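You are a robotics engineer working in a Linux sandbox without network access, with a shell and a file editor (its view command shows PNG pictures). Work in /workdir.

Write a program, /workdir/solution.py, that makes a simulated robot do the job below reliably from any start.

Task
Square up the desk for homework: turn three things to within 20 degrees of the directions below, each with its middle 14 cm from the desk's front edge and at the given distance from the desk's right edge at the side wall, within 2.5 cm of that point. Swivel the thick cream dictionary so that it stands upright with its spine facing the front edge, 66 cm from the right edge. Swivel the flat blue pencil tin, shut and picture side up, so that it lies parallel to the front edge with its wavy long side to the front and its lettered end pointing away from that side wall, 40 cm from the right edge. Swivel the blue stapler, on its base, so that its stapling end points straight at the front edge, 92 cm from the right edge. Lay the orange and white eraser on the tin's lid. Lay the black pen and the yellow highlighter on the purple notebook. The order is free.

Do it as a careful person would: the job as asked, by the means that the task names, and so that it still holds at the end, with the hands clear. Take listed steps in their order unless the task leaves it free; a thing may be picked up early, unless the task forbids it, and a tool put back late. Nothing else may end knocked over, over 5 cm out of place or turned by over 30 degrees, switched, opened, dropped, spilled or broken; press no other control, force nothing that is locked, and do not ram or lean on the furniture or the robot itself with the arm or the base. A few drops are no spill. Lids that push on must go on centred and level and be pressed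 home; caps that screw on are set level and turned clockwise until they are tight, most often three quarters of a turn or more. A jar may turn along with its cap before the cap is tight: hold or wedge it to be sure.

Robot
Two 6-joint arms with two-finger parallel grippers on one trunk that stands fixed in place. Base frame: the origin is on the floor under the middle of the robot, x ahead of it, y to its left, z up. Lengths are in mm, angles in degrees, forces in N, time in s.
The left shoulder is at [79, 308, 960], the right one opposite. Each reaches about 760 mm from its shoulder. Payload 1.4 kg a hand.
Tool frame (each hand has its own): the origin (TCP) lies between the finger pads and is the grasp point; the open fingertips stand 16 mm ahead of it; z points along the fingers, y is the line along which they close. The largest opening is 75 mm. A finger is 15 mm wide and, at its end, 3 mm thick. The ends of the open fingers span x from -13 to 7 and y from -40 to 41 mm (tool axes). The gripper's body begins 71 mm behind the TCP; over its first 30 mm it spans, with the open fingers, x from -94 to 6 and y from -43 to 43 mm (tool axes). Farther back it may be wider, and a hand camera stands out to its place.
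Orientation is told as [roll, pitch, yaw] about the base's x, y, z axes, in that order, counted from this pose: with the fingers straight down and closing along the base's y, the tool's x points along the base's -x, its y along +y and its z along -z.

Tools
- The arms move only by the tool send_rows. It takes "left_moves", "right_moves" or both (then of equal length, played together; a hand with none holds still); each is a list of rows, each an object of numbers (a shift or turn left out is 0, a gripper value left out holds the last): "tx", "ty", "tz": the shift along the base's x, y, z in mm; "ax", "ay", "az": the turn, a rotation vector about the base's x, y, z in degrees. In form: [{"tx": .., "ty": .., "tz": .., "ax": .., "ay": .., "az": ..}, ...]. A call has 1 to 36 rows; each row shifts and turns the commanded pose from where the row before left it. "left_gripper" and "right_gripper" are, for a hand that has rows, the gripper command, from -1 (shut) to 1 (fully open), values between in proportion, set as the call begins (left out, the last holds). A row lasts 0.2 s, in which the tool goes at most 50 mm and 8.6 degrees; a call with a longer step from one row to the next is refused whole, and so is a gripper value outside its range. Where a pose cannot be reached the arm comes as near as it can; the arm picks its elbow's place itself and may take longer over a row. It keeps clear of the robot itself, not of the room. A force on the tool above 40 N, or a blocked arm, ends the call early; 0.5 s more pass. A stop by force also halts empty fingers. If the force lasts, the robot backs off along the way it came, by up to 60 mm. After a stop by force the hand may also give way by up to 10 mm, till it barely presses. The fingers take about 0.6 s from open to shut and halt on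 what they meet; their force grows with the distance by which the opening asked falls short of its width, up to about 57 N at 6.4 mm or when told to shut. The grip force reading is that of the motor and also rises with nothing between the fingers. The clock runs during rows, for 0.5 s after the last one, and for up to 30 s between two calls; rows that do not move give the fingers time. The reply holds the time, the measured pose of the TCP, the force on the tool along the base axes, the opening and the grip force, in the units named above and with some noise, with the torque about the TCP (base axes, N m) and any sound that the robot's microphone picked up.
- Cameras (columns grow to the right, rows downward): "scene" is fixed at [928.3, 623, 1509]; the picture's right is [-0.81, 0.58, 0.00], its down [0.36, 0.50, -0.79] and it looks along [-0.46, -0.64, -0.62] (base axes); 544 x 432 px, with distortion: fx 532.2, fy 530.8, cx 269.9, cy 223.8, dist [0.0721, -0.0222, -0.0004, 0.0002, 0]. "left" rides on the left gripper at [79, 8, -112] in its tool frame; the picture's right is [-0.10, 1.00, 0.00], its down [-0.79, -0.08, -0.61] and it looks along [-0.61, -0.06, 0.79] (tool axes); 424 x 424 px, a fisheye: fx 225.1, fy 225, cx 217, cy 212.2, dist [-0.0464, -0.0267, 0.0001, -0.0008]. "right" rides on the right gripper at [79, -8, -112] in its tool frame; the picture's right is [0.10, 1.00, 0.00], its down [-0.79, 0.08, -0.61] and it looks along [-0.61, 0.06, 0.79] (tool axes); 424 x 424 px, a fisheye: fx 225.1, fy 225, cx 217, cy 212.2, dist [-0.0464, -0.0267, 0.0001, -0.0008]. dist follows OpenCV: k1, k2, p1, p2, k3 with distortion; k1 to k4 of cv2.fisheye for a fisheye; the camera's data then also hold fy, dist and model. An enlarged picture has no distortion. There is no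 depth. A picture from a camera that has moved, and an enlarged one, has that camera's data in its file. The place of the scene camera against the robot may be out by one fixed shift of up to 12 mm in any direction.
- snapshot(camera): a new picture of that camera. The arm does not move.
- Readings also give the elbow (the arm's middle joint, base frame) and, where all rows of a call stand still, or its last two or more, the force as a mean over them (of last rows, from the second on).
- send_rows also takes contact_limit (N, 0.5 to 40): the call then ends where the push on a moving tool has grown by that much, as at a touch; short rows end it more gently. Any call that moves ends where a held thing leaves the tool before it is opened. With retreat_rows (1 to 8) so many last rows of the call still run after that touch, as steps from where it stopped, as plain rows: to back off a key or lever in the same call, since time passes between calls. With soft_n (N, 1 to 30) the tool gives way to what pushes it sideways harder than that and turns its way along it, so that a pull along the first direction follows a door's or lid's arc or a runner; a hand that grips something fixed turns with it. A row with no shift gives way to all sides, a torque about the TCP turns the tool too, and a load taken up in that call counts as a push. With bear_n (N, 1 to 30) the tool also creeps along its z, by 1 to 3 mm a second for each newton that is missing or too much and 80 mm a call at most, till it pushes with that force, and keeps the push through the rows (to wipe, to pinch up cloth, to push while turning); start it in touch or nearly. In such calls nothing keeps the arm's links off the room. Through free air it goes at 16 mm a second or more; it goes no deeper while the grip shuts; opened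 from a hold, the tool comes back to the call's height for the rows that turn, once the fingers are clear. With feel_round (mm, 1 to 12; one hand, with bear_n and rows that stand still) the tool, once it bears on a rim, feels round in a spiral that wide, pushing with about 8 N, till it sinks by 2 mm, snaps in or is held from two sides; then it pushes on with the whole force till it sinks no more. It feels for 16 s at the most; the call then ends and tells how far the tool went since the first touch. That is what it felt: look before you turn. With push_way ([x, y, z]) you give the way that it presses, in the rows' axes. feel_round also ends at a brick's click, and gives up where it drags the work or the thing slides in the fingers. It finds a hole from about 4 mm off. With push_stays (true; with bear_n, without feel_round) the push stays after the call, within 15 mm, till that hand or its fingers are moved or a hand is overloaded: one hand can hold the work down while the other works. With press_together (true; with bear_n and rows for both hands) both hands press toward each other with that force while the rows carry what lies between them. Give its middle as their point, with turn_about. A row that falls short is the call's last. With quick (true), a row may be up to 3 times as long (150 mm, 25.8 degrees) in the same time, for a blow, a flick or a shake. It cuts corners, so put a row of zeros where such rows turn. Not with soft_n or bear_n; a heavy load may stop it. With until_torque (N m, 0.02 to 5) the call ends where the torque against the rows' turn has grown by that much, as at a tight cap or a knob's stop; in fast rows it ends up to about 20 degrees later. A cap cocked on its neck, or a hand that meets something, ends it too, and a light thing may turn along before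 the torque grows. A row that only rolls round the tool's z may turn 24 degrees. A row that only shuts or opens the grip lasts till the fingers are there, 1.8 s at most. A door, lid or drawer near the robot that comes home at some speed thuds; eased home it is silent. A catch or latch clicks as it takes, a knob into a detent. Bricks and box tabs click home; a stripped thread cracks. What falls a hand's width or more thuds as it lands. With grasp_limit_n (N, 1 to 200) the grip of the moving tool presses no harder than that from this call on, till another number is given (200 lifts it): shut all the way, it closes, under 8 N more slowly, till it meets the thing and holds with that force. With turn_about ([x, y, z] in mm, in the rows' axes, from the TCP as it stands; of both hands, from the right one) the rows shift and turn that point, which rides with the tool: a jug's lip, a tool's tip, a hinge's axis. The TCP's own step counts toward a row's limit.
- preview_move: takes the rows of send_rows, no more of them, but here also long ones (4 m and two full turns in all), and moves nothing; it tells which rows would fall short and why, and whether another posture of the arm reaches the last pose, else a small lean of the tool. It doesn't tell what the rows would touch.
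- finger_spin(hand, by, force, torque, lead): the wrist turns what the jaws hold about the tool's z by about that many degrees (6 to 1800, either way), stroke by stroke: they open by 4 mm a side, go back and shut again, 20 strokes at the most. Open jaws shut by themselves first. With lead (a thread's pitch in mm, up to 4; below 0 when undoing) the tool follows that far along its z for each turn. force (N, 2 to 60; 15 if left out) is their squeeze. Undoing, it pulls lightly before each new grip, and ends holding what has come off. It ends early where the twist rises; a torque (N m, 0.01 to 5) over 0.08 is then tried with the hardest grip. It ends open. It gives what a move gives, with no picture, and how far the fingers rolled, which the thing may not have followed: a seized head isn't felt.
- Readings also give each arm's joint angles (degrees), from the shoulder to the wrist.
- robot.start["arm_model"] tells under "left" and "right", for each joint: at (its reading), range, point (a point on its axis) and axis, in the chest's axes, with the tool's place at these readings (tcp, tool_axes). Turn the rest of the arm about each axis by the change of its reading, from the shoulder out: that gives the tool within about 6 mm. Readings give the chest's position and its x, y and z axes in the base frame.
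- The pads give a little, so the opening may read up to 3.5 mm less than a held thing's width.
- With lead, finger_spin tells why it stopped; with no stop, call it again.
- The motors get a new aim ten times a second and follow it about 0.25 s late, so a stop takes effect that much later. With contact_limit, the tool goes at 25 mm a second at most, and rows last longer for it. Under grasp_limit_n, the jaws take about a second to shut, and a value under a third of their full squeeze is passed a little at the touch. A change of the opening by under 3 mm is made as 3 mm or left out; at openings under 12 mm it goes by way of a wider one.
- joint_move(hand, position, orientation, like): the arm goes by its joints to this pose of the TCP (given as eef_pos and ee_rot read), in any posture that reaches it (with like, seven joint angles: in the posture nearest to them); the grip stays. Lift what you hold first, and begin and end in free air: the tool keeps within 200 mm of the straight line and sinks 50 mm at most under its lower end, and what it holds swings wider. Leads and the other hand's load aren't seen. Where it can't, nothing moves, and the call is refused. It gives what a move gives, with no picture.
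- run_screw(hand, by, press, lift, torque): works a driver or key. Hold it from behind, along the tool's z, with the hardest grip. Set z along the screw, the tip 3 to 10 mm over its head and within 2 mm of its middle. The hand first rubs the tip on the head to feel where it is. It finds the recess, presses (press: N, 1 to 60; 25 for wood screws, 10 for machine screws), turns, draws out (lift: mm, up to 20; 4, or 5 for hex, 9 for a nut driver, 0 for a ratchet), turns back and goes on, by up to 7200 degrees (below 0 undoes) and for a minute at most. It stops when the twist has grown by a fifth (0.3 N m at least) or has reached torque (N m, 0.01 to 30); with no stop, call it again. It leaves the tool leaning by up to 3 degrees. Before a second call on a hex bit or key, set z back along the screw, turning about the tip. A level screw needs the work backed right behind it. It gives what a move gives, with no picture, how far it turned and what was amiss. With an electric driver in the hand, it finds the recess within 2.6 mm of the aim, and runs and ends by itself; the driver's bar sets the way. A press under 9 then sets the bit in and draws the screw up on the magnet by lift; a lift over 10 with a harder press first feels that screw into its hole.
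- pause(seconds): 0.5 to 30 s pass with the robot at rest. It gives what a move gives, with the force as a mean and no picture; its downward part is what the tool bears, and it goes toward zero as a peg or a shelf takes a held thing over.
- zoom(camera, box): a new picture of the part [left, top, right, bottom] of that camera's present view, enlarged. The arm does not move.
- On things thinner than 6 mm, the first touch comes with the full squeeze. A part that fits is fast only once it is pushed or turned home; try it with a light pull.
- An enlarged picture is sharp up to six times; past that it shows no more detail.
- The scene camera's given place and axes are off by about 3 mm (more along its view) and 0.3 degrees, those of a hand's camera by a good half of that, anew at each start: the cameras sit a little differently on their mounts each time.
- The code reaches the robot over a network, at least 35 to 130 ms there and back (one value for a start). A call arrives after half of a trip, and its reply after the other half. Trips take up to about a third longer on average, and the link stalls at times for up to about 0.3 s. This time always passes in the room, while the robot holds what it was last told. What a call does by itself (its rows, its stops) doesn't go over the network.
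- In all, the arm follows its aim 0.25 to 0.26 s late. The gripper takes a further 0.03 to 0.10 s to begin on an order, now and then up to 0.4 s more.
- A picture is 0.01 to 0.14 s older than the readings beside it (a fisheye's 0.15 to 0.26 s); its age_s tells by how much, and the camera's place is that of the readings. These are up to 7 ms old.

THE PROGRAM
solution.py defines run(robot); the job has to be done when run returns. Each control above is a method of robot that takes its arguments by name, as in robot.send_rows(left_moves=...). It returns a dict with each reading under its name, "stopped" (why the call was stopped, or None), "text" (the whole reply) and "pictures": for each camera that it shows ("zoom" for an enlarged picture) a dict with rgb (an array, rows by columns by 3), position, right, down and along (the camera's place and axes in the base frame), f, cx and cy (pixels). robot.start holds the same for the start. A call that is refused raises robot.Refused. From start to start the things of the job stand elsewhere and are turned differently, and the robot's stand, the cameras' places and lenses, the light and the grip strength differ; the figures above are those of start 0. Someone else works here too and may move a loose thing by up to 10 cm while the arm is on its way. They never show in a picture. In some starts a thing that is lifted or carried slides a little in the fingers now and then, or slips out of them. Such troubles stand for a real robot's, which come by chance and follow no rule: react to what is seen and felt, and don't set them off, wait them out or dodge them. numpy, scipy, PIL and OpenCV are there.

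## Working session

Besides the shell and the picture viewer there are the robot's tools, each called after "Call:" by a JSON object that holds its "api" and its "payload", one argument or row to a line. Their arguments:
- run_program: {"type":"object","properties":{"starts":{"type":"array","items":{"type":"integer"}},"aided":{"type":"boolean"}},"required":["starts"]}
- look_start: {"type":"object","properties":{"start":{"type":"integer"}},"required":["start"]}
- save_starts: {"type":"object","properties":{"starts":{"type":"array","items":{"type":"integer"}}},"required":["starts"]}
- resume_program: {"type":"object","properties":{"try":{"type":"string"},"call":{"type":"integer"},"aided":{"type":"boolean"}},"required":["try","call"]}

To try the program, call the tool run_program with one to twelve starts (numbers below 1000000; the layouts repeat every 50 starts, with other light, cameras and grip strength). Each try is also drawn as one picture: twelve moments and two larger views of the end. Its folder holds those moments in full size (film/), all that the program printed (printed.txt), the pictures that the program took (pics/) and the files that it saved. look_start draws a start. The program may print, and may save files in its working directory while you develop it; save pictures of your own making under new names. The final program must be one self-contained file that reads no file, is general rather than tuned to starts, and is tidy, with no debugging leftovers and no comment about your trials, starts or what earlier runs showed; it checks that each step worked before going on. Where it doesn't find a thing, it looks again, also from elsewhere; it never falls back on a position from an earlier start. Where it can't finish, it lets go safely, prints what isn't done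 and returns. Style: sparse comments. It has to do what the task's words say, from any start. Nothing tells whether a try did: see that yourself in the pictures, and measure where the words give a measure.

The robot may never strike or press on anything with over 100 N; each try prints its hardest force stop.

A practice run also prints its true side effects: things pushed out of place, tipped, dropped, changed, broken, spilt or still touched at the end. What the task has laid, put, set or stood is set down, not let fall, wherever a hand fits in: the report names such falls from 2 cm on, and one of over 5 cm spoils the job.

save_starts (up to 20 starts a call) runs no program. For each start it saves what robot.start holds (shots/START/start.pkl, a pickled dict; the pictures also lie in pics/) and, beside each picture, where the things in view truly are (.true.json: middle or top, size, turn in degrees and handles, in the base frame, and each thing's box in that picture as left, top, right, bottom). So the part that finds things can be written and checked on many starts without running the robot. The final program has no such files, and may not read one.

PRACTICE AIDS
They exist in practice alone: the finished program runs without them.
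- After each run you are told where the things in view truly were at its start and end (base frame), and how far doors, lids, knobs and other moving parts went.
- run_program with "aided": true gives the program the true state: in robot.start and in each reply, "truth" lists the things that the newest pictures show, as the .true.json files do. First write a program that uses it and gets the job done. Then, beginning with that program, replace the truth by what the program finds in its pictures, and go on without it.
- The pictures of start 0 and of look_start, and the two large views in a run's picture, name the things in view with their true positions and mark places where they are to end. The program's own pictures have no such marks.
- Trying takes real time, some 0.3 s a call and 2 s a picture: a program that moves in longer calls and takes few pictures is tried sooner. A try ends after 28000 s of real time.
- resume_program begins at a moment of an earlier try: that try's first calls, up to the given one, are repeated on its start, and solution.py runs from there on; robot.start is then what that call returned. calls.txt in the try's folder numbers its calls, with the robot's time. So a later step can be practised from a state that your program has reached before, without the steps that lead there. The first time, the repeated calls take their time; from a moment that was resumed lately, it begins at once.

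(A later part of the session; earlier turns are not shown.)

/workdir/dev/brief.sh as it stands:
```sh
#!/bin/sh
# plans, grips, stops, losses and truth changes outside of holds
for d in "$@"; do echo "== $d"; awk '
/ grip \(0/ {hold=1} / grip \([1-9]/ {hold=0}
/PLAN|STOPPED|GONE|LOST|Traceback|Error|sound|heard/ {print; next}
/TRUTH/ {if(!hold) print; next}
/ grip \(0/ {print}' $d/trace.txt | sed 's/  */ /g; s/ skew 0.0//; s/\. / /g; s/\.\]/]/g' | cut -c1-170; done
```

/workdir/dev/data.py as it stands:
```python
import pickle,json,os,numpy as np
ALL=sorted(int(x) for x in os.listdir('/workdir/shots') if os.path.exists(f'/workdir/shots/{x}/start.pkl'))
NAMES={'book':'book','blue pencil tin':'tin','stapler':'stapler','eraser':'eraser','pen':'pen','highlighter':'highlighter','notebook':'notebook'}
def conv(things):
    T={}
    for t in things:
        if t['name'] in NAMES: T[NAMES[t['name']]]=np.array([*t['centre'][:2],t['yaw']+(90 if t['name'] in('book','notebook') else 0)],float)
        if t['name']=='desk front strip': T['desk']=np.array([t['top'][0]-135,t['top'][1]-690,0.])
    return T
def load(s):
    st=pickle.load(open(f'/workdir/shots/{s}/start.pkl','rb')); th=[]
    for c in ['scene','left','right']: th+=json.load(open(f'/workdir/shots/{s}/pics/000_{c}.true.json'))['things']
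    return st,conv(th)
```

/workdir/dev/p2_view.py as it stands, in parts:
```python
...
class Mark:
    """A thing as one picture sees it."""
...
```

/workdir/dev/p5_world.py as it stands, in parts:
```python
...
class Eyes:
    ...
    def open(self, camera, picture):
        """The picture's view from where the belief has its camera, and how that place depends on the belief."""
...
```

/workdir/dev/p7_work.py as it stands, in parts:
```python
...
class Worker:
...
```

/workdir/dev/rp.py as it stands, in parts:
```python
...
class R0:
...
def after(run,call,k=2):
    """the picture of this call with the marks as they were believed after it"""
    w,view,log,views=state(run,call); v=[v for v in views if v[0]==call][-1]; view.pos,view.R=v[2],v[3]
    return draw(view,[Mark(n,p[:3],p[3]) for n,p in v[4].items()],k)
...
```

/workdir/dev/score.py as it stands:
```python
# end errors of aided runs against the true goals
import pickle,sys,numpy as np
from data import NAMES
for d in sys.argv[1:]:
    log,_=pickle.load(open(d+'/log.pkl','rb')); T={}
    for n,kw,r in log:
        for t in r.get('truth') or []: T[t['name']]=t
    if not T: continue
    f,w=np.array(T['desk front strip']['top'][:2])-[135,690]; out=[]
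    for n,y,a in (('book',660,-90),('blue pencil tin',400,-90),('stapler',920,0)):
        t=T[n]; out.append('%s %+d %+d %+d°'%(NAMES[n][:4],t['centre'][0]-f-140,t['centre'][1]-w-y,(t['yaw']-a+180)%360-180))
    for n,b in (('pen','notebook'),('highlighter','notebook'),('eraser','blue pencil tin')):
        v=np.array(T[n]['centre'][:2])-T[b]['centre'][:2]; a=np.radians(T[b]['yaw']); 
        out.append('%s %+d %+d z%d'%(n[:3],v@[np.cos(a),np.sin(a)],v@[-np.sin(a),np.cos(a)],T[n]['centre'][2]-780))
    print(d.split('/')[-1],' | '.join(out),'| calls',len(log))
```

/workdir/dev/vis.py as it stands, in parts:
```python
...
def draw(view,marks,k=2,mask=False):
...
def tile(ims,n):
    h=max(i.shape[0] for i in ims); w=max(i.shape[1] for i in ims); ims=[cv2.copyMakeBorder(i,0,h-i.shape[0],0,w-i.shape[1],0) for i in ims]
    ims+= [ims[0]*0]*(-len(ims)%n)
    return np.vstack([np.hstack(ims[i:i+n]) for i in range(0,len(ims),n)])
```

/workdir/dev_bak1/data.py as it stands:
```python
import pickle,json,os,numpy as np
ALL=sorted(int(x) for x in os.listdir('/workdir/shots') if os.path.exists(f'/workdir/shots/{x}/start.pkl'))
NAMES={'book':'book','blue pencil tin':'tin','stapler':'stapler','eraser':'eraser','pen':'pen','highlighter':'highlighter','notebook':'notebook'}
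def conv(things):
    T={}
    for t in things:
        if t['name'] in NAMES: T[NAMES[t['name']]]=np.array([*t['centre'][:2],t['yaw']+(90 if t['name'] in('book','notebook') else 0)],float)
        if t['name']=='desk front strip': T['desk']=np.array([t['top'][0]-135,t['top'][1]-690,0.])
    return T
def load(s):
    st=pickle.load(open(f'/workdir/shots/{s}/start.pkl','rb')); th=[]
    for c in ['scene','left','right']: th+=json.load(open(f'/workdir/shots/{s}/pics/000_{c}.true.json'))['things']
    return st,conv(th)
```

Call:
{"api": "run_program", "payload": {
  "starts": [5,6,7,8,9,10,11,12],
  "aided": true
}}

```text
start 5: the program ran to its end; ended at 236 s after 131 calls; force stops 0; side effects: none; picture: runs/010_start5/film.png
truly, at the start (base frame, mm): book middle [630.0, 12.0, 887.0], turned -45.0 degrees; desk front strip top [555.0, 90.0, 780.0], turned -90.0 degrees; stapler middle [590.0, 258.0, 796.0], turned -50.0 degrees; highlighter middle [455.0, -269.0, 788.0], turned -100.0 degrees; notebook middle [648.0, -465.0, 786.0], turned -172.0 degrees; blue pencil tin middle [579.0, -182.0, 791.0], turned -40.0 degrees; eraser middle [452.0, -11.0, 786.0], turned -91.0 degrees; pen middle [462.0, -433.0, 785.0], turned 61.0 degrees; highlighter cap middle [446.0, -317.0, 788.0], turned -101.0 degrees; pencil tin lid middle [580.0, -180.0, 804.0], turned to -0.0 degrees (shut 0.0, open 130.0); stapler arm middle [591.0, 257.0, 821.0], turned to -0.0 degrees (shut 0.0, open 9.0)
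truly, at the end (base frame, mm): book middle [556.0, 66.0, 887.0], turned -89.0 degrees; desk front strip top [555.0, 90.0, 780.0], turned -90.0 degrees; stapler middle [564.0, 322.0, 796.0], turned -1.0 degrees; highlighter middle [650.0, -438.0, 801.0], turned -169.0 degrees; notebook middle [648.0, -465.0, 786.0], turned -172.0 degrees; blue pencil tin middle [565.0, -194.0, 791.0], turned -82.0 degrees; eraser middle [569.0, -186.0, 811.0], turned 99.0 degrees; pen middle [640.0, -501.0, 798.0], turned -21.0 degrees; pencil tin lid middle [566.0, -193.0, 804.0], turned to -0.0 degrees (shut 0.0, open 130.0); stapler arm middle [566.0, 322.0, 821.0], turned to -0.0 degrees (shut 0.0, open 9.0)
truly, parts that move: pencil tin lid turns from 0 (shut) to 130 (open) degrees: -0 at the start, -0 to -0 on the way, -0 at the end; stapler arm turns from 0 (shut) to 9 (open) degrees: -0 at the start, -0 to -0 on the way, -0 at the end; top drawer unit drawer slides from 0 (shut) to 445 (open) mm: 0 at the start, 0 to 0 on the way, 0 at the end; dark brown magazine cover turns from 0 (shut) to 180 (open) degrees: -0 at the start, -0 to -0 on the way, -0 at the end; navy magazine cover turns from 0 (shut) to 180 (open) degrees: -0 at the start, -0 to -0 on the way, -0 at the end; thick reading book cover turns from 0 (shut) to 180 (open) degrees: -0 at the start, -0 to -0 on the way, -0 at the end; backpack zip pull turns from 0 (shut) to 175 (open) degrees: 25 at the start, 25 to 25 on the way, 25 at the end; middle drawer unit drawer slides from 0 (shut) to 445 (open) mm: 0 at the start, 0 to 0 on the way, 0 at the end
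Done.
calls 132 pics 41 cpu 28

start 6: the program ran to its end; ended at 225 s after 118 calls; force stops 0; side effects: none; picture: runs/010_start6/film.png
truly, at the start (base frame, mm): book middle [490.0, 136.0, 887.0], turned -45.0 degrees; desk front strip top [505.0, 140.0, 780.0], turned -90.0 degrees; stapler middle [617.0, 443.0, 796.0], turned -50.0 degrees; highlighter middle [405.0, -219.0, 788.0], turned -100.0 degrees; notebook middle [565.0, -395.0, 786.0], turned 71.0 degrees; blue pencil tin middle [547.0, -162.0, 791.0], turned -40.0 degrees; eraser middle [509.0, 8.0, 786.0], turned 1.0 degrees; pen middle [420.0, -400.0, 785.0], turned -90.0 degrees; highlighter cap middle [396.0, -267.0, 788.0], turned -101.0 degrees; pencil tin lid middle [548.0, -160.0, 804.0], turned to -0.0 degrees (shut 0.0, open 130.0); stapler arm middle [618.0, 442.0, 821.0], turned to -0.0 degrees (shut 0.0, open 9.0)
truly, at the end (base frame, mm): book middle [507.0, 116.0, 887.0], turned -90.0 degrees; desk front strip top [505.0, 140.0, 780.0], turned -90.0 degrees; stapler middle [515.0, 369.0, 796.0], turned 0.0 degrees; highlighter middle [570.0, -407.0, 801.0], turned 178.0 degrees; notebook middle [565.0, -395.0, 786.0], turned 71.0 degrees; blue pencil tin middle [514.0, -150.0, 791.0], turned -91.0 degrees; eraser middle [519.0, -161.0, 811.0], turned 89.0 degrees; pen middle [577.0, -357.0, 797.0], turned -19.0 degrees; pencil tin lid middle [516.0, -149.0, 804.0], turned to -0.0 degrees (shut 0.0, open 130.0); stapler arm middle [517.0, 369.0, 821.0], turned to -0.0 degrees (shut 0.0, open 9.0); highlighter cap middle [522.0, -404.0, 801.0], turned 176.0 degrees
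truly, parts that move: pencil tin lid turns from 0 (shut) to 130 (open) degrees: -0 at the start, -0 to -0 on the way, -0 at the end; stapler arm turns from 0 (shut) to 9 (open) degrees: -0 at the start, -0 to -0 on the way, -0 at the end; top drawer unit drawer slides from 0 (shut) to 445 (open) mm: 0 at the start, 0 to 0 on the way, 0 at the end; dark brown magazine cover turns from 0 (shut) to 180 (open) degrees: -0 at the start, -0 to -0 on the way, -0 at the end; navy magazine cover turns from 0 (shut) to 180 (open) degrees: -0 at the start, -0 to -0 on the way, -0 at the end; thick reading book cover turns from 0 (shut) to 180 (open) degrees: -0 at the start, -0 to -0 on the way, -0 at the end; white basketball magazine cover turns from 0 (shut) to 180 (open) degrees: -0 at the start, -0 to -0 on the way, -0 at the end; backpack zip pull turns from 0 (shut) to 175 (open) degrees: 25 at the start, 25 to 25 on the way, 25 at the end
Done.
calls 119 pics 36 cpu 26

start 7: the program ran to its end; ended at 266 s after 150 calls; force stops 0; side effects: none; picture: runs/010_start7/film.png
truly, at the start (base frame, mm): book middle [460.0, 240.0, 887.0], turned -45.0 degrees; desk front strip top [455.0, 190.0, 780.0], turned -90.0 degrees; stapler middle [441.0, 450.0, 796.0], turned -50.0 degrees; highlighter middle [355.0, -169.0, 788.0], turned -100.0 degrees; notebook middle [528.0, -376.0, 786.0], turned -178.0 degrees; blue pencil tin middle [499.0, -27.0, 791.0], turned -40.0 degrees; eraser middle [344.0, 110.0, 786.0], turned 79.0 degrees; pen middle [401.0, -315.0, 785.0], turned -89.0 degrees; highlighter cap middle [346.0, -217.0, 788.0], turned -101.0 degrees; stapler arm middle [442.0, 449.0, 821.0], turned to -0.0 degrees (shut 0.0,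 open 9.0); pencil tin lid middle [500.0, -25.0, 804.0], turned to -0.0 degrees (shut 0.0, open 130.0)
truly, at the end (base frame, mm): book middle [459.0, 168.0, 887.0], turned -91.0 degrees; desk front strip top [455.0, 190.0, 780.0], turned -90.0 degrees; stapler middle [469.0, 425.0, 796.0], turned 0.0 degrees; highlighter middle [497.0, -358.0, 801.0], turned -98.0 degrees; notebook middle [527.0, -376.0, 786.0], turned -178.0 degrees; blue pencil tin middle [462.0, -99.0, 791.0], turned -89.0 degrees; eraser middle [457.0, -106.0, 811.0], turned 91.0 degrees; pen middle [548.0, -379.0, 798.0], turned -87.0 degrees; stapler arm middle [471.0, 425.0, 821.0], turned to -0.0 degrees (shut 0.0, open 9.0); pencil tin lid middle [464.0, -99.0, 804.0], turned to -0.0 degrees (shut 0.0, open 130.0); highlighter cap middle [486.0, -406.0, 801.0], turned -102.0 degrees
truly, parts that move: stapler arm turns from 0 (shut) to 9 (open) degrees: -0 at the start, -0 to -0 on the way, -0 at the end; pencil tin lid turns from 0 (shut) to 130 (open) degrees: -0 at the start, -0 to 0.1 on the way, -0 at the end; top drawer unit drawer slides from 0 (shut) to 445 (open) mm: 0 at the start, 0 to 0 on the way, 0 at the end; dark brown magazine cover turns from 0 (shut) to 180 (open) degrees: -0 at the start, -0 to -0 on the way, -0 at the end; navy magazine cover turns from 0 (shut) to 180 (open) degrees: -0 at the start, -0 to -0 on the way, -0 at the end; thick reading book cover turns from 0 (shut) to 180 (open) degrees: -0 at the start, -0 to -0 on the way, -0 at the end; middle drawer unit drawer slides from 0 (shut) to 445 (open) mm: 0 at the start, 0 to 0 on the way, 0 at the end; backpack zip pull turns from 0 (shut) to 175 (open) degrees: 25 at the start, 25 to 25 on the way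, 25 at the end
Interrupted: the fingers landed on something
Interrupted: no free way
Interrupted: no free way
Interrupted: no free way
Done.
calls 151 pics 45 cpu 33

start 8: the program ran to its end; ended at 262 s after 140 calls; force stops 0; side effects: none; picture: runs/010_start8/film.png
truly, at the start (base frame, mm): book middle [487.0, 113.0, 887.0], turned -45.0 degrees; desk front strip top [555.0, 140.0, 780.0], turned -90.0 degrees; stapler middle [558.0, 483.0, 796.0], turned -50.0 degrees; highlighter middle [455.0, -219.0, 788.0], turned -100.0 degrees; notebook middle [624.0, -438.0, 786.0], turned -80.0 degrees; blue pencil tin middle [579.0, -132.0, 791.0], turned -40.0 degrees; eraser middle [472.0, 7.0, 786.0], turned 177.0 degrees; pen middle [455.0, -376.0, 785.0], turned 92.0 degrees; highlighter cap middle [446.0, -267.0, 788.0], turned -101.0 degrees; stapler arm middle [559.0, 482.0, 821.0], turned to -0.0 degrees (shut 0.0, open 9.0); pencil tin lid middle [580.0, -130.0, 804.0], turned to -0.0 degrees (shut 0.0, open 130.0)
truly, at the end (base frame, mm): book middle [560.0, 112.0, 887.0], turned -90.0 degrees; stapler middle [564.0, 366.0, 796.0], turned 0.0 degrees; highlighter middle [630.0, -408.0, 801.0], turned -162.0 degrees; notebook middle [624.0, -438.0, 786.0], turned -80.0 degrees; blue pencil tin middle [559.0, -155.0, 791.0], turned -84.0 degrees; eraser middle [559.0, -158.0, 811.0], turned -84.0 degrees; pen middle [612.0, -465.0, 798.0], turned 160.0 degrees; pencil tin lid middle [560.0, -154.0, 804.0], turned to -0.0 degrees (shut 0.0, open 130.0); stapler arm middle [565.0, 366.0, 821.0], turned to -0.0 degrees (shut 0.0, open 9.0); highlighter cap middle [582.0, -417.0, 801.0], turned -169.0 degrees
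truly, parts that move: stapler arm turns from 0 (shut) to 9 (open) degrees: -0 at the start, -0 to -0 on the way, -0 at the end; pencil tin lid turns from 0 (shut) to 130 (open) degrees: -0 at the start, -0 to -0 on the way, -0 at the end; top drawer unit drawer slides from 0 (shut) to 445 (open) mm: 0 at the start, 0 to 0 on the way, 0 at the end; dark brown magazine cover turns from 0 (shut) to 180 (open) degrees: -0 at the start, -0 to -0 on the way, -0 at the end; navy magazine cover turns from 0 (shut) to 180 (open) degrees: -0 at the start, -0 to -0 on the way, -0 at the end; thick reading book cover turns from 0 (shut) to 180 (open) degrees: -0 at the start, -0 to -0 on the way, -0 at the end; white basketball magazine cover turns from 0 (shut) to 180 (open) degrees: -0 at the start, -0 to -0 on the way, -0 at the end; backpack zip pull turns from 0 (shut) to 175 (open) degrees: 25 at the start, 25 to 25 on the way, 25 at the end
Done.
calls 141 pics 40 cpu 27

start 9: the program ran to its end; ended at 283 s after 148 calls; force stops 0; side effects: none; picture: runs/010_start9/film.png
truly, at the start (base frame, mm): book middle [517.0, 70.0, 887.0], turned -45.0 degrees; desk front strip top [505.0, 140.0, 780.0], turned -90.0 degrees; stapler middle [443.0, 334.0, 796.0], turned -50.0 degrees; highlighter middle [405.0, -219.0, 788.0], turned -100.0 degrees; notebook middle [565.0, -431.0, 786.0], turned 180.0 degrees; blue pencil tin middle [549.0, -122.0, 791.0], turned -40.0 degrees; eraser middle [399.0, 49.0, 786.0], turned -108.0 degrees; pen middle [437.0, -396.0, 785.0], turned -90.0 degrees; highlighter cap middle [396.0, -267.0, 788.0], turned -101.0 degrees; stapler arm middle [444.0, 333.0, 821.0], turned to -0.0 degrees (shut 0.0,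 open 9.0); pencil tin lid middle [550.0, -120.0, 804.0], turned to -0.0 degrees (shut 0.0, open 130.0)
truly, at the end (base frame, mm): book middle [510.0, 100.0, 887.0], turned -90.0 degrees; desk front strip top [505.0, 140.0, 780.0], turned -90.0 degrees; stapler middle [513.0, 364.0, 796.0], turned 0.0 degrees; highlighter middle [536.0, -418.0, 801.0], turned -87.0 degrees; notebook middle [564.0, -431.0, 786.0], turned -180.0 degrees; blue pencil tin middle [512.0, -152.0, 791.0], turned -89.0 degrees; eraser middle [510.0, -148.0, 811.0], turned -89.0 degrees; pen middle [586.0, -425.0, 798.0], turned -75.0 degrees; pencil tin lid middle [514.0, -151.0, 804.0], turned to -0.0 degrees (shut 0.0, open 130.0); stapler arm middle [514.0, 364.0, 821.0], turned to -0.0 degrees (shut 0.0, open 9.0); highlighter cap middle [535.0, -466.0, 801.0], turned -89.0 degrees
truly, parts that move: stapler arm turns from 0 (shut) to 9 (open) degrees: -0 at the start, -0 to -0 on the way, -0 at the end; pencil tin lid turns from 0 (shut) to 130 (open) degrees: -0 at the start, -0 to -0 on the way, -0 at the end; top drawer unit drawer slides from 0 (shut) to 445 (open) mm: 0 at the start, 0 to 0 on the way, 0 at the end; dark brown magazine cover turns from 0 (shut) to 180 (open) degrees: -0 at the start, -0 to -0 on the way, -0 at the end; navy magazine cover turns from 0 (shut) to 180 (open) degrees: -0 at the start, -0 to -0 on the way, -0 at the end; thick reading book cover turns from 0 (shut) to 180 (open) degrees: -0 at the start, -0 to -0 on the way, -0 at the end; middle drawer unit drawer slides from 0 (shut) to 445 (open) mm: 0 at the start, 0 to 0 on the way, 0 at the end; backpack zip pull turns from 0 (shut) to 175 (open) degrees: 25 at the start, 25 to 25 on the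 way, 25 at the end
Done.
calls 149 pics 44 cpu 33

start 10: the program ran to its end; ended at 256 s after 138 calls; force stops 0; side effects: none; picture: runs/010_start10/film.png
truly, at the start (base frame, mm): book middle [560.0, 87.0, 887.0], turned -45.0 degrees; desk front strip top [555.0, 190.0, 780.0], turned -90.0 degrees; stapler middle [664.0, 330.0, 796.0], turned -50.0 degrees; highlighter middle [455.0, -169.0, 788.0], turned -100.0 degrees; notebook middle [579.0, -360.0, 786.0], turned 174.0 degrees; blue pencil tin middle [596.0, -102.0, 791.0], turned -40.0 degrees; eraser middle [454.0, 55.0, 786.0], turned 102.0 degrees; pen middle [470.0, -350.0, 785.0], turned -90.0 degrees; highlighter cap middle [446.0, -217.0, 788.0], turned -101.0 degrees; pencil tin lid middle [597.0, -100.0, 804.0], turned to -0.0 degrees (shut 0.0, open 130.0); stapler arm middle [665.0, 329.0, 821.0], turned to -0.0 degrees (shut 0.0, open 9.0)
truly, at the end (base frame, mm): book middle [555.0, 156.0, 888.0], turned -89.0 degrees; desk front strip top [555.0, 190.0, 780.0], turned -90.0 degrees; stapler middle [565.0, 410.0, 796.0], turned 0.0 degrees; highlighter middle [557.0, -342.0, 801.0], turned -107.0 degrees; notebook middle [579.0, -360.0, 786.0], turned 174.0 degrees; blue pencil tin middle [563.0, -103.0, 791.0], turned -88.0 degrees; eraser middle [567.0, -106.0, 811.0], turned -75.0 degrees; pen middle [590.0, -374.0, 797.0], turned -126.0 degrees; pencil tin lid middle [565.0, -103.0, 804.0], turned to -0.0 degrees (shut 0.0, open 130.0); stapler arm middle [567.0, 410.0, 821.0], turned to -0.0 degrees (shut 0.0, open 9.0); highlighter cap middle [540.0, -388.0, 801.0], turned -110.0 degrees
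truly, parts that move: pencil tin lid turns from 0 (shut) to 130 (open) degrees: -0 at the start, -0 to -0 on the way, -0 at the end; stapler arm turns from 0 (shut) to 9 (open) degrees: -0 at the start, -0 to -0 on the way, -0 at the end; top drawer unit drawer slides from 0 (shut) to 445 (open) mm: 0 at the start, 0 to 0 on the way, 0 at the end; dark brown magazine cover turns from 0 (shut) to 180 (open) degrees: -0 at the start, -0 to -0 on the way, -0 at the end; navy magazine cover turns from 0 (shut) to 180 (open) degrees: -0 at the start, -0 to -0 on the way, -0 at the end; thick reading book cover turns from 0 (shut) to 180 (open) degrees: -0 at the start, -0 to -0 on the way, -0 at the end; backpack zip pull turns from 0 (shut) to 175 (open) degrees: 25 at the start, 25 to 25 on the way, 25 at the end; document case lid turns from 0 (shut) to 175 (open) degrees: -0 at the start, -0 to -0 on the way, -0 at the end
Done.
calls 139 pics 40 cpu 29

start 11: the program ran to its end; ended at 228 s after 124 calls; force stops 0; side effects: none; picture: runs/010_start11/film.png
truly, at the start (base frame, mm): book middle [505.0, 2.0, 887.0], turned -45.0 degrees; desk front strip top [455.0, 90.0, 780.0], turned -90.0 degrees; stapler middle [433.0, 350.0, 796.0], turned -50.0 degrees; highlighter middle [355.0, -269.0, 788.0], turned -100.0 degrees; notebook middle [526.0, -470.0, 786.0], turned -174.0 degrees; blue pencil tin middle [479.0, -182.0, 791.0], turned -40.0 degrees; eraser middle [341.0, -5.0, 786.0], turned 74.0 degrees; pen middle [362.0, -473.0, 785.0], turned 54.0 degrees; stapler arm middle [434.0, 349.0, 821.0], turned to -0.0 degrees (shut 0.0, open 9.0); highlighter cap middle [346.0, -317.0, 788.0], turned -101.0 degrees; pencil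 tin lid middle [480.0, -180.0, 804.0], turned to -0.0 degrees (shut 0.0, open 130.0)
truly, at the end (base frame, mm): book middle [457.0, 55.0, 887.0], turned -90.0 degrees; desk front strip top [455.0, 90.0, 780.0], turned -90.0 degrees; stapler middle [458.0, 317.0, 796.0], turned 0.0 degrees; highlighter middle [500.0, -458.0, 801.0], turned -95.0 degrees; notebook middle [525.0, -470.0, 786.0], turned -174.0 degrees; blue pencil tin middle [462.0, -198.0, 791.0], turned -90.0 degrees; eraser middle [464.0, -197.0, 811.0], turned 90.0 degrees; pen middle [547.0, -450.0, 797.0], turned 96.0 degrees; stapler arm middle [460.0, 317.0, 821.0], turned to -0.0 degrees (shut 0.0, open 9.0); pencil tin lid middle [464.0, -198.0, 804.0], turned to -0.0 degrees (shut 0.0, open 130.0); highlighter cap middle [492.0, -506.0, 801.0], turned -98.0 degrees; lead's small plug middle [652.0, 555.0, 788.0], turned 0.0 degrees
truly, parts that move: stapler arm turns from 0 (shut) to 9 (open) degrees: -0 at the start, -0 to -0 on the way, -0 at the end; pencil tin lid turns from 0 (shut) to 130 (open) degrees: -0 at the start, -0 to -0 on the way, -0 at the end; top drawer unit drawer slides from 0 (shut) to 445 (open) mm: 0 at the start, 0 to 0 on the way, 0 at the end; dark brown magazine cover turns from 0 (shut) to 180 (open) degrees: -0 at the start, -0 to -0 on the way, -0 at the end; navy magazine cover turns from 0 (shut) to 180 (open) degrees: -0 at the start, -0 to -0 on the way, -0 at the end; thick reading book cover turns from 0 (shut) to 180 (open) degrees: -0 at the start, -0 to -0 on the way, -0 at the end; backpack zip pull turns from 0 (shut) to 175 (open) degrees: 25 at the start, 25 to 25 on the way, 25 at the end; white basketball magazine cover turns from 0 (shut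) to 180 (open) degrees: -0 at the start, -0 to -0 on the way, -0 at the end
Interrupted: the fingers did not close on it
Done.
calls 125 pics 40 cpu 27

start 12: the program ran to its end; ended at 280 s after 152 calls; force stops 0; side effects: none; picture: runs/010_start12/film.png
truly, at the start (base frame, mm): book middle [651.0, 174.0, 887.0], turned -45.0 degrees; desk front strip top [555.0, 140.0, 780.0], turned -90.0 degrees; stapler middle [540.0, 330.0, 796.0], turned -50.0 degrees; highlighter middle [455.0, -219.0, 788.0], turned -100.0 degrees; notebook middle [615.0, -406.0, 786.0], turned -178.0 degrees; blue pencil tin middle [599.0, -181.0, 791.0], turned -40.0 degrees; eraser middle [541.0, -3.0, 786.0], turned 23.0 degrees; pen middle [482.0, -441.0, 785.0], turned -113.0 degrees; highlighter cap middle [446.0, -267.0, 788.0], turned -101.0 degrees; stapler arm middle [541.0, 329.0, 821.0], turned to -0.0 degrees (shut 0.0, open 9.0); pencil tin lid middle [600.0, -179.0, 804.0], turned to -0.0 degrees (shut 0.0, open 130.0)
truly, at the end (base frame, mm): book middle [555.0, 113.0, 887.0], turned -89.0 degrees; desk front strip top [555.0, 140.0, 780.0], turned -90.0 degrees; stapler middle [561.0, 365.0, 796.0], turned 0.0 degrees; highlighter middle [619.0, -380.0, 801.0], turned -173.0 degrees; notebook middle [617.0, -411.0, 786.0], turned -178.0 degrees; blue pencil tin middle [562.0, -161.0, 791.0], turned -90.0 degrees; eraser middle [560.0, -163.0, 811.0], turned -90.0 degrees; pen middle [615.0, -436.0, 797.0], turned 2.0 degrees; pencil tin lid middle [563.0, -160.0, 804.0], turned to -0.0 degrees (shut 0.0, open 130.0); stapler arm middle [562.0, 365.0, 821.0], turned to -0.0 degrees (shut 0.0, open 9.0); highlighter cap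 middle [570.0, -382.0, 801.0], turned -177.0 degrees
truly, parts that move: stapler arm turns from 0 (shut) to 9 (open) degrees: -0 at the start, -0 to -0 on the way, -0 at the end; pencil tin lid turns from 0 (shut) to 130 (open) degrees: -0 at the start, -0 to -0 on the way, -0 at the end; top drawer unit drawer slides from 0 (shut) to 445 (open) mm: 0 at the start, 0 to 0 on the way, 0 at the end; dark brown magazine cover turns from 0 (shut) to 180 (open) degrees: -0 at the start, -0 to -0 on the way, -0 at the end; navy magazine cover turns from 0 (shut) to 180 (open) degrees: -0 at the start, -0 to -0 on the way, -0 at the end; thick reading book cover turns from 0 (shut) to 180 (open) degrees: -0 at the start, -0 to -0 on the way, -0 at the end; backpack zip pull turns from 0 (shut) to 175 (open) degrees: 25 at the start, 25 to 25 on the way, 25 at the end; green exercise book cover turns from 0 (shut) to 180 (open) degrees: -0 at the start, -0 to -0 on the way, -0 at the end
Interrupted: stopped in row 7 (right hand): the arm was blocked; the commanded pose is now the measured one
Done.
calls 153 pics 44 cpu 28
```

```bash
cd /workdir/dev; python3 score.py ../runs/009_* ../runs/010_*; cd ..; dev/brief.sh runs/010_start{7,8,9,11,12} | grep -v "look scene" | grep -v "PLAN none"
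```

```text
009_start1 book -4 +3 +0° | tin +3 +1 +0° | stap +9 +7 -1° | pen -21 +7 z18 | hig +32 -4 z21 | era -4 -2 z31 | calls 140
009_start2 book +1 +0 +0° | tin +2 +3 +0° | stap +3 -1 +0° | pen -30 -4 z18 | hig +24 -19 z21 | era +9 +0 z31 | calls 114
009_start3 book -2 -8 +0° | tin +0 -10 -1° | stap -3 -8 -2° | pen -16 -15 z17 | hig +7 +30 z21 | era +3 -1 z31 | calls 132
009_start4 book -4 -2 +0° | tin -1 +0 +0° | stap +5 +3 -1° | pen +24 +14 z17 | hig -14 -3 z21 | era -5 +5 z31 | calls 156
010_start10 book -5 -4 +1° | tin +3 -3 +2° | stap +5 -10 +0° | pen -12 +12 z17 | hig +23 -15 z21 | era +3 +3 z31 | calls 139
010_start11 book -3 -5 +0° | tin +2 +2 +0° | stap -2 -3 +0° | pen -23 -17 z17 | hig +23 -14 z21 | era +0 +2 z31 | calls 125
010_start12 book -5 +3 +1° | tin +2 -11 +0° | stap +1 -5 +0° | pen +2 +24 z17 | hig -3 -30 z21 | era +1 -2 z31 | calls 153
010_start5 book -4 +6 +1° | tin +5 +6 +8° | stap +4 +2 -1° | pen +12 +34 z18 | hig -5 -26 z21 | era -7 +5 z31 | calls 132
010_start6 book -3 +6 +0° | tin +4 +0 -1° | stap +5 -1 +0° | pen +39 +1 z17 | hig -9 -8 z21 | era +10 +5 z31 | calls 119
010_start7 book -1 +8 -1° | tin +2 +1 +1° | stap +9 +5 +0° | pen -20 +3 z18 | hig +29 -19 z21 | era +6 -5 z31 | calls 151
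010_start8 book +0 +2 +0° | tin -1 -5 +6° | stap +4 -4 +0° | pen +24 -16 z18 | hig -28 +11 z21 | era +2 +0 z31 | calls 141
010_start9 book +0 -10 +0° | tin +2 -2 +1° | stap +3 -6 +0° | pen -22 -5 z18 | hig +28 -13 z21 | era -4 -1 z31 | calls 149
== runs/010_start7
5 PLAN highlighter right lean 0 tip [5 0 0] cost 0.9 [ 359.2 -166.9 79.3 0 ] -> [ 504.6 -359.1 77 13 ]
15 grip (0, 20) 16.6 16.1
23 PLAN pen right lean 15 tip [0 0 0] cost 1.1 [ 407.5 -302.9 91.4 0 ] -> [ 554.9 -366.6 92.1 13 ]
33 grip (0, 20) 9.0 18.6
41 PLAN tin left lean 20 tip [-60 2 5] cost 0.6 [503.6 -20.3 319.8 0 ] -> [466.7 -94.5 269.8 0 ]
44 GONE {'tin'}
47 GONE {'tin'}
55 PLAN tin left lean 20 tip [-60 2 5] cost 0.6 [489.1 -33.5 320 0 ] -> [467.2 -96.8 269.9 0 ]
65 grip (0, 25) 63.0 26.4
71 PLAN eraser right lean 15 tip [-3 0 0] cost 0.5 [335.1 101.3 79.6 0 ] -> [469 -94.5 90.5 25 ]
72 PLAN eraser right lean 15 tip [-3 0 0] cost 0.5 [335.1 101.3 79.6 0 ] -> [469 -94.5 90.5 25 ]
72 PLAN eraser right lean 15 tip [-3 0 0] cost 0.5 [335.1 101.3 79.6 0 ] -> [469 -94.5 90.5 25 ]
72 PLAN book left lean 35 tip [ 0 0 175] cost 0.8 [466.5 244.7 44.8 0 ] -> [467.8 163.4 -0.1 0 ]
83 grip (0, 200) 51.8 53.5
93 PLAN stapler left lean 15 tip [20 0 4] cost 0.6 [444.4 452.3 309.3 0 ] -> [468.9 423 359.8 0 ]
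104 grip (0, 25) 37.6 21.5
111 PLAN eraser right lean 35 tip [-3 0 0] cost 1.2 [340.6 103.2 79.5 0 ] -> [473.9 -94.4 89.7 25 ]
120 TRUTH eraser [344 110 786 79] -> [344 112 786 79]
120 grip (0, 15) 21.2 14.0
128 PLAN tin right lean 15 tip [-60 2 5] cost 0.1 [476.5 -88.1 -90.5 0 ] -> [466.7 -99 -90.2 0 ]
139 grip (0, 25) 62.6 21.0
== runs/010_start8
5 PLAN highlighter right lean 30 tip [5 0 0] cost 0.9 [ 456.3 -218.3 79.4 0 ] -> [ 621.4 -408.7 10.3 13 ]
15 grip (0, 20) 16.3 19.6
23 PLAN pen right lean 35 tip [0 0 0] cost 4.7 [ 454.8 -373.6 91.5 0 ] -> [ 616.3 -458.7 160.3 13 ]
32 grip (0, 20) 8.8 32.4
40 PLAN stapler left lean 25 tip [-10 0 4] cost 1.1 [561.5 489.8 309.6 0 ] -> [565.3 377.9 359.7 0 ]
50 grip (0, 25) 37.4 24.7
59 PLAN tin right lean 35 tip [70 2 5] cost 13.0 [ 580.6 -123.3 319.8 0 ] -> [ 556.3 -147.9 276.7 0 ]
69 grip (0, 25) 64.6 22.6
75 PLAN book right lean 50 tip [-24 0 175] cost 6.6 [488.2 120.8 44.6 0 ] -> [528.2 120.8 19.6 0 ]
86 grip (0, 200) 51.8 52.3
96 PLAN book left lean 40 tip [-24 0 175] cost 2.0 [524.9 116.4 20 0 ] -> [564.5 118 -0.3 0 ]
107 grip (0, 200) 51.8 51.6
115 PLAN eraser right lean 40 tip [-3 0 0] cost 2.5 [473.3 13.2 176.3 0 ] -> [ 560.2 -147.7 275.7 25 ]
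126 TRUTH eraser [472 7 786 177] -> [474 5 786 176]
126 grip (0, 15) 21.2 14.8
== runs/010_start9
5 PLAN highlighter right lean 5 tip [5 0 0] cost 1.2 [ 409.5 -231.6 79.7 0 ] -> [ 543.3 -434.1 90.2 13 ]
15 grip (0, 20) 16.3 16.9
23 PLAN pen right lean 30 tip [0 0 0] cost 2.4 [ 444.7 -401.3 90.1 0 ] -> [ 592.9 -429.4 105.3 13 ]
33 grip (0, 20) 8.7 33.1
41 PLAN tin right lean 25 tip [25 2 5] cost 5.2 [ 554 -128.2 320.3 0 ] -> [ 515.9 -161.6 270.2 0 ]
52 grip (0, 25) 66.5 21.9
57 PLAN eraser right lean 45 tip [-3 0 0] cost 4.5 [401.5 42.4 248.3 0 ] -> [ 517.7 -158.5 271.3 25 ]
60 TRUTH eraser [ 399 49 786 -108] -> [ 469 111 786 -107]
61 GONE {'eraser'}
65 PLAN stapler left lean 15 tip [20 0 4] cost 0.5 [445.4 323.5 311 0 ] -> [514.1 357.7 360.2 0 ]
77 grip (0, 25) 37.2 22.2
83 PLAN book right lean 70 tip [-24 0 175] cost 5.8 [520.7 62.6 45.2 0 ] -> [640.7 22.6 70.2 0 ]
93 grip (0, 200) 52.1 57.1
103 PLAN eraser right lean 30 tip [-3 0 0] cost 0.9 [471.9 102.2 252.8 0 ] -> [ 517.3 -157.9 270.9 25 ]
113 grip (0, 15) 21.3 15.7
121 PLAN book right lean 70 tip [-24 0 175] cost 4.2 [636.7 24.1 70.9 0 ] -> [516 98 0.2 0 ]
132 grip (0, 200) 52.1 56.4
== runs/010_start11
5 PLAN highlighter right lean 0 tip [5 0 0] cost 1.0 [ 364.2 -265.6 79.3 0 ] -> [ 508.7 -455 81.4 13 ]
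15 grip (0, 20) 16.5 19.5
23 PLAN pen right lean 15 tip [0 0 0] cost 1.7 [ 360.1 -477 54.5 0 ] -> [ 557.9 -456.9 96.6 13 ]
33 TRUTH pen [ 362 -473 785 54] -> [ 360 -472 785 54]
33 grip (0, 20) 11.4 19.3
41 PLAN tin right lean 10 tip [70 2 5] cost 1.3 [ 487.8 -173.6 319.8 0 ] -> [ 470 -191 269.9 0 ]
50 grip (0, 25) 64.5 21.3
56 PLAN eraser right lean 40 tip [-3 0 0] cost 1.7 [350.3 4.8 73.5 0 ] -> [ 473.9 -190.5 90 25 ]
64 grip (0, 15) 40.7 13.8
67 PLAN eraser right lean 5 tip [-3 0 0] cost 0.7 [348.2 3.1 73.6 0 ] -> [ 473.8 -189 89.9 25 ]
75 grip (0, 15) 21.6 14.4
84 PLAN book right lean 40 tip [ 0 0 175] cost 1.0 [513.4 9.4 45.3 0 ] -> [470.3 68.3 -0.1 0 ]
93 grip (0, 200) 51.9 49.7
103 PLAN stapler left lean 15 tip [20 0 4] cost 0.6 [442.9 360.9 310.6 0 ] -> [470.9 328.3 359.9 0 ]
113 grip (0, 25) 37.4 24.5
== runs/010_start12
5 PLAN highlighter right lean 25 tip [5 0 0] cost 1.7 [ 455 -226.5 79.7 0 ] -> [ 610.5 -379.5 1.7 13 ]
15 grip (0, 20) 16.6 17.0
23 PLAN pen right lean 25 tip [0 0 0] cost 4.3 [ 483.9 -438.4 67.4 0 ] -> [ 612.4 -433.4 181.8 13 ]
32 TRUTH pen [ 482 -441 785 -113] -> [ 480 -440 784 -113]
32 grip (0, 20) 8.7 35.8
41 PLAN eraser right lean 30 tip [-3 0 0] cost 0.9 [541.3 -2.3 23.5 0 ] -> [ 600.2 -179.1 -39.9 25 ]
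51 TRUTH eraser [541 -3 786 23] -> [543 -7 786 23]
51 grip (0, 15) 21.6 9.7
59 PLAN book right lean 75 tip [-24 0 175] cost 3.9 [651.2 172.1 45.2 0 ] -> [561 106.4 -0.1 0 ]
70 grip (0, 200) 52.0 56.8
71 STOPPED stopped in row 7 (right hand): the arm was blocked; the commanded pose is now the measured one
76 PLAN book left lean 75 tip [-24 0 175] cost 4.0 [654.2 174.6 42.5 0 ] -> [560.5 106.3 -0.1 0 ]
86 grip (0, 200) 52.0 56.4
96 PLAN stapler left lean 20 tip [-10 0 4] cost 0.8 [544.1 330.2 309.9 0 ] -> [561.8 366.2 359.8 0 ]
107 grip (0, 25) 37.5 22.4
113 PLAN tin right lean 15 tip [-60 2 5] cost 2.7 [ 597.6 -180.5 319.8 0 ] -> [ 517.6 -180.5 294.8 0 ]
125 grip (0, 25) 63.0 21.6
130 PLAN tin right lean 30 tip [-60 2 5] cost 1.4 [ 517.7 -183.6 -64.9 0 ] -> [ 560.5 -153.5 -90.1 0 ]
142 grip (0, 25) 62.6 21.8
```

```bash
cd /workdir; t(){ cut -c1-200 runs/$1/trace.txt | awk -v a=$2 -v b=$3 '($1>=a && $1<=b)' | sed 's/  */ /g; s/\. / /g'; echo; }; t 010_start7 41 72; t 010_start11 60 67; t 010_start12 68 73
```

```text
41 look right des:0.74/29 not:1.00/146 hig:0.99/71 pen*:0.92/43 [ 725 -329.2 81.9 0 ] dz 94.1
41 PLAN tin left lean 20 tip [-60 2 5.] skew 0.0 cost 0.6 [503.6 -20.3 319.8 0 ] -> [466.7 -94.5 269.8 0 ]
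42 move r 17 err [-0.3 0.8 2.1] dq [ 0.1 -0.3 -0.2 0.1 -0.2 -0.2] F [4 1 2.] w 27.0 
43 move l 21 err [ 1.2 0.5 -1.2] dq [-0.2 0.2 -0 -0.2 0 0.1] F [-2 1 2.] w 75.1 
44 GONE {'tin'}
44 look left des:0.08/57 boo:0.67/27 tin*:0.13/83 era:0.97/36 [503.6 -20.7 319.8 0 ] dz 94.7
45 look scene des:0.94/38 boo:0.96/85 not:0.91/45 tin*:0.89/128 hig:0.32/6 era:0.97/29 [504.3 -22.8 319.7 0 ] 
46 move l 4 err [ 2.2 -0.3 1 ] dq [-0.1 0.3 -0.8 0.4 0.1 0.1] F [-5 4 -1.] w 75.1 
47 GONE {'tin'}
47 look left des:0.11/57 not:0.17/7 tin*:0.12/104 [504.3 -22.8 319.7 0 ] dz 53.3
48 look scene des:1.00/27 boo:0.97/84 not:0.93/46 tin*:0.95/99 hig:0.27/7 era:0.97/29 [504.5 -22.8 319.7 0 ] 
49 move l 1 err [-1 -1.1 -2.3] dq [ 0.1 0.3 0.1 -0.2 -0.2 -0.3] F [ 5 -3 -1.] w 75.1 
50 move l 1 err [-0.7 2.5 -1.9] dq [-0.1 0.2 0.1 0.3 0.4 0.1] F [ 0 0 -3.] w 75.1 
51 move l 1 err [ 1.8 -2.7 3.3] dq [ 0 -0.2 -0.2 -0.3 -0.4 -0.3] F [ 2 -2 -2.] w 75.1 
52 move l 4 err [ 0.7 0.5 15.8] dq [-0.2 -1.8 -0.4 1.6 -0.2 0 ] F [ 4 -2 8.] w 74.9 
53 move l 1 err [-4.1 3.9 -4.2] dq [-0.1 0 0.8 0.3 0 -0.1] F [ 2 -3 -3.] w 75.1 
54 move l 3 err [-1.7 -0.4 1.2] dq [ 0.1 -0.1 -0.2 0.6 -0.1 0 ] F [ 4 -3 -0.] w 75.1 
55 look left des:0.14/59 boo:0.88/17 tin*:0.93/87 era:0.99/30 [489.1 -33.5 320 0 ] dz 92.8
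55 PLAN tin left lean 20 tip [-60 2 5.] skew 0.0 cost 0.6 [489.1 -33.5 320 0 ] -> [467.2 -96.8 269.9 0 ]
56 move l 2 err [ 0.9 -0.9 1.3] dq [ 0 -0.1 -0.1 -0.2 -0 -0.1] F [ 4 -2 0.] w 75.1 
57 look left des:0.14/63 boo:0.90/10 not:0.03/7 tin*:0.96/86 pen:0.70/9 era:0.98/29 [487.9 -33.4 319.9 0 ] dz 98.2
58 move l 4 err [ 1.5 -0.8 3.5] dq [-0 -0.6 0.4 -0.6 -0 0 ] F [-5 3 0.] w 75.1 
59 look left des:0.08/65 tin*:0.95/103 [488.4 -33.2 320 0 ] dz 56.5
60 move l 1 err [1.1 0.1 2.1] dq [-0.1 -0.3 0 -0.1 -0.1 0 ] F [-2 0 2.] w 75.1 
61 move l 1 err [-1 -0.4 -0.5] dq [0.2 0 0 0.1 0.2 0 ] F [-3 3 1.] w 75.1 
62 move l 3 err [-0.4 0.8 0.1] dq [-0.1 -0.2 0.4 -0.2 -0.2 0 ] F [ 0 -1 1.] w 75.1 
63 move l 2 err [-1.5 -0.2 -0.6] dq [0.2 0 0 0.2 0.2 0.1] F [-0 1 2.] w 75.1 
64 look left des:0.10/61 tin:0.89/86 dz 20.4
65 grip (0, 25) 63.0 26.4
66 TRUTH tin [499 -28 791 -40.] -> [479 -87 791 -89.]
67 TRUTH tin [479 -87 791 -89.] -> [477 -89 792 -90.]
67 move l 38 err [1.7 2.1 0.1] dq [-0.1 0.1 -0.3 0.3 0.5 -0.2] F [-2 2 0.] w 62.8 
68 grip (75,) 74.9 0.1
69 move l 4 err [ 1.4 0.5 -0.2] dq [-0.1 0.5 -0.9 0.5 0.1 0 ] F [ 6 -5 -1.] w 74.9 
70 move l 3 err [-2.1 1.5 -2.8] dq [-0 0.5 -0.3 0.8 -0.1 -0.1] F [-1 1 -0.] w 74.9 
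71 look left des:0.10/41 not:0.09/17 tin*:0.91/82 hig:0.59/13 pen:0.86/9 era:0.99/16 [469 -94.5 -89.5 0 ] dz 93.5
71 PLAN eraser right lean 15 tip [-3 0 0.] skew 0.0 cost 0.5 [335.1 101.3 79.6 0 ] -> [469 -94.5 90.5 25 ]
72 grip (41,) 41.0 0.1
72 PLAN eraser right lean 15 tip [-3 0 0.] skew 0.0 cost 0.5 [335.1 101.3 79.6 0 ] -> [469 -94.5 90.5 25 ]
72 PLAN eraser right lean 15 tip [-3 0 0.] skew 0.0 cost 0.5 [335.1 101.3 79.6 0 ] -> [469 -94.5 90.5 25 ]
72 PLAN book left lean 35 tip [ 0 0 175.] skew 0.0 cost 0.8 [466.5 244.7 44.8 0 ] -> [467.8 163.4 -0.1 0 ]

60 look right des:0.05/34 boo:0.81/110 tin:0.97/15 sta:0.95/26 era*:0.97/28 [347.9 2.5 73.6 0 ] dz 37.5
61 move r 1 err [-0.1 0.7 -0 ] dq [-0.1 0.1 -0.1 -0 -0.3 0.2] F [-2 -2 1.] w 40.9 
62 move r 4 err [ 0.7 -1.2 11.3] dq [-0.2 -2.3 -0.1 2.1 0.1 0 ] F [-5 -4 15.] w 40.9 
63 look right des:0.04/30 boo:0.83/94 tin:0.94/14 sta:0.89/26 era:0.98/27 dz 19.1
64 grip (0, 15) 40.7 13.8
65 move r 2 err [0.9 0.4 0.7] dq [-0 -0 -0.2 0.1 0.1 -0 ] F [-0 -2 -2.] w 26.0 
66 move r 3 err [ 0 -2.3 -0.9] dq [-0.4 -0.1 0.4 -0.1 -0.3 -0.3] F [0 2 0.] w 0.0 
67 look right des:0.27/54 boo:0.85/133 tin:0.99/21 era*:0.99/24 [348.2 3.1 73.6 0 ] dz 80.4
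67 PLAN eraser right lean 5 tip [-3 0 0.] skew 0.0 cost 0.7 [348.2 3.1 73.6 0 ] -> [ 473.8 -189 89.9 25 ]

68 move r 3 err [ 0.5 -0.4 -3.7] dq [ 0 0.4 -0.3 0.3 0.2 0 ] F [-3 -2 2.] w 74.5 
69 look right boo:0.97/99 sta:0.63/46 dz 174.8
70 grip (0, 200) 52.0 56.8
71 STOPPED stopped in row 7 (right hand): the arm was blocked; the commanded pose is now the measured one
72 move r 6 err [-0.4 0.1 -0.8] dq [ 0 0 0.1 0 -0.1 0.1] F [-6 -4 -1.] w 52.0 
73 grip (75,) 75.0 0.1
```

```bash
cd /workdir/dev; python3 - <<'E'
from vis import *
import glob
for d in sorted(glob.glob('../runs/0[01][089]_*')):
    log,views=pickle.load(open(d+'/log.pkl','rb'))
    for k,(n,kw,r) in enumerate(log):
        if n=='send_rows' and kw.get('grasp_limit_n')==200 and -1 in (kw.get('left_gripper'),kw.get('right_gripper')):
            n,kw,r2=log[k+1]; h='left' if 'left_moves' in kw else 'right'
            rows=np.array([list(m.values()) for m in kw[h+'_moves']])
            print(d[-11:],k+1,h[0],len(rows),rows.sum(0),'moved',np.array(r2[h+'_eef_pos'])-r[h+'_eef_pos'],'dt %.1f'%(r2['t']-r['t']),'BLOCKED' if r2['stopped'] else '')
E
```

```text
/008_start0 168 r 4 [-0.   2.9 30.1  1.6 -1.1  0.3] moved [-1.4 -2.5  1.4] dt 1.4 
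/009_start1 86 r 7 [20.5 16.9 72.9  8.4 -9.6  0.5] moved [0.7 0.2 2.7] dt 2.0 
/009_start2 83 l 7 [17.6  2.5 37.   0.2 -7.8  1.7] moved [0.7 0.6 1.8] dt 2.1 
/009_start3 51 r 7 [ 18.4  13.4 107.8   7.7 -14.4   1.1] moved [ 1.8 -0.3  3.6] dt 1.9 
/009_start4 74 r 7 [ 18.    8.7 109.2   8.2 -14.7   0.4] moved [ 0.5 -0.4  0.5] dt 2.4 BLOCKED
/009_start4 89 r 7 [ 16.8  13.2 114.5   8.5 -15.    1.1] moved [1.5 0.  4.6] dt 1.9 
010_start10 33 r 7 [13.1  8.2 71.7  6.6 -9.3 -0.3] moved [ 1.  -1.1  2.6] dt 2.0 
010_start11 94 r 7 [14.6 11.6 32.4  4.2 -5.4  0.7] moved [0.7 0.2 1.2] dt 2.0 
010_start12 71 r 7 [ 8.9  7.1 83.7  7.1 -9.7  0.4] moved [-0.2  0.   0.7] dt 2.6 BLOCKED
010_start12 87 l 7 [ 5.2  0.4 48.6 -1.4 -7.5  2.4] moved [ 0.4 -0.5  1.7] dt 2.0 
/010_start5 70 r 7 [15.3 10.4 46.7  3.8 -7.6  0.6] moved [0.  1.  1.9] dt 2.0 
/010_start6 85 l 7 [ 9.2  0.5 28.1 -0.9 -5.3  0.5] moved [-0.2  0.3  1.8] dt 2.0 
/010_start7 84 l 7 [12.8  2.4 21.4  0.1 -4.6  1.1] moved [0.3 0.2 0.8] dt 2.0 
/010_start8 87 r 7 [13.8 13.6 58.7  6.6 -7.2  0.2] moved [ 1.8 -0.7  2.7] dt 2.0 
/010_start8 108 l 7 [13.7 -2.9 30.3 -2.1 -5.9  0.9] moved [0.2 0.4 1.7] dt 1.9 
/010_start9 94 r 7 [14.8 12.2 64.   6.5 -8.6  0.3] moved [0.2 1.  2.4] dt 2.0 
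/010_start9 133 r 7 [ 8.4  7.3 63.5  3.7 -9.4  1.8] moved [ 1.4 -1.4  2.1] dt 2.0 
```

```bash
cd /workdir/dev; python3 - <<'E'
from rp import *
run='../runs/010_start7'
log,views=pickle.load(open(run+'/log.pkl','rb'))
ims=[]
w=Worker(R0(log[0][2]))
for v in views:
    if v[1]=='left' and v[0]<6:
        view=w.eyes.open('left',log[0][2]['pictures']['left']); view.pos,view.R=v[2],v[3]
        ims.append(draw(view,[Mark(n,p[:3],p[3]) for n,p in v[4].items()],2))
ims.append(after(run,44))
cv2.imwrite('../v/m.png',tile(ims,2))
for v in views:
    if v[1]=='left': print(v[0],v[6][6:21].round(1))
E
```

```text
5 [ 0.2  0.   0.   0.1 -0.  -2.6 -3.7 -2.2 -2.7 -0.2 -0.1 -0.1 -0.   0.  -0. ]
44 [ 0.3 -0.4  0.4  0.5 -0.1 -2.5 -3.6 -1.6 -3.8 -0.4  0.8 -0.8  0.1 -0.1  0.1]
47 [ 0.4 -0.5  0.5  0.6 -0.1 -2.5 -3.3 -2.5 -3.7 -0.3  0.6 -0.5  0.  -0.1  0. ]
55 [ 0.4  0.3  0.5  0.6  0.1 -2.5 -2.  -2.7 -4.9 -0.6  1.  -1.8  0.4  0.2  0.1]
57 [ 0.5  0.5  0.4  0.8  0.1 -2.5 -1.5 -2.9 -4.5 -0.5  0.8 -1.6  0.6  0.4 -0.1]
59 [ 0.6  0.5  0.4  0.8  0.2 -2.4 -1.5 -3.1 -3.9 -0.4  0.3 -0.8  0.6  0.4 -0. ]
64 [ 0.6  0.5  0.4  0.9  0.3 -2.4 -1.5 -3.3 -3.6 -0.1  0.2 -0.1  0.5  0.3 -0. ]
71 [ 0.5  0.6  0.3  1.   0.6 -2.1 -1.6 -3.3 -3.1 -0.1  0.7 -0.7  0.3  0.1  0.3]
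75 [ 0.4  1.1  0.6  0.5  0.9 -2.4 -1.9 -2.7 -1.5  1.   1.4  0.3  0.9  0.2 -0.1]
77 [ 0.4  1.1  0.4  0.6  1.  -2.4 -1.9 -2.5 -0.9  1.4  1.3  1.8  0.7  0.1 -0.2]
82 [ 0.5  1.1  0.1  1.   1.1 -2.3 -1.9 -2.6 -0.7  1.8  0.8  1.6  0.7  0.  -0.1]
93 [ 0.4  0.9  0.   1.3  1.  -2.7 -1.4 -3.5 -0.8 -0.7  0.6  0.8  0.7  0.2 -0.6]
95 [ 0.4  0.8 -0.3  1.8  0.7 -2.8 -0.3 -3.6 -0.9  1.3  0.3  1.5 -0.7 -0.  -0.3]
97 [ 0.3  0.8 -0.4  1.9  0.6 -2.8 -0.2 -3.6 -1.1  1.2  0.3  0.7 -0.9 -0.  -0.2]
103 [ 0.3  0.8 -0.5  2.1  0.5 -2.8 -0.  -3.7 -1.4  1.1 -1.1 -1.2 -0.9  0.1 -0.2]
111 [ 0.3  0.7 -0.4  2.1  0.4 -2.9  0.1 -3.9 -1.6 -0.1 -1.1 -0.3 -0.3 -0.2 -0.1]
```

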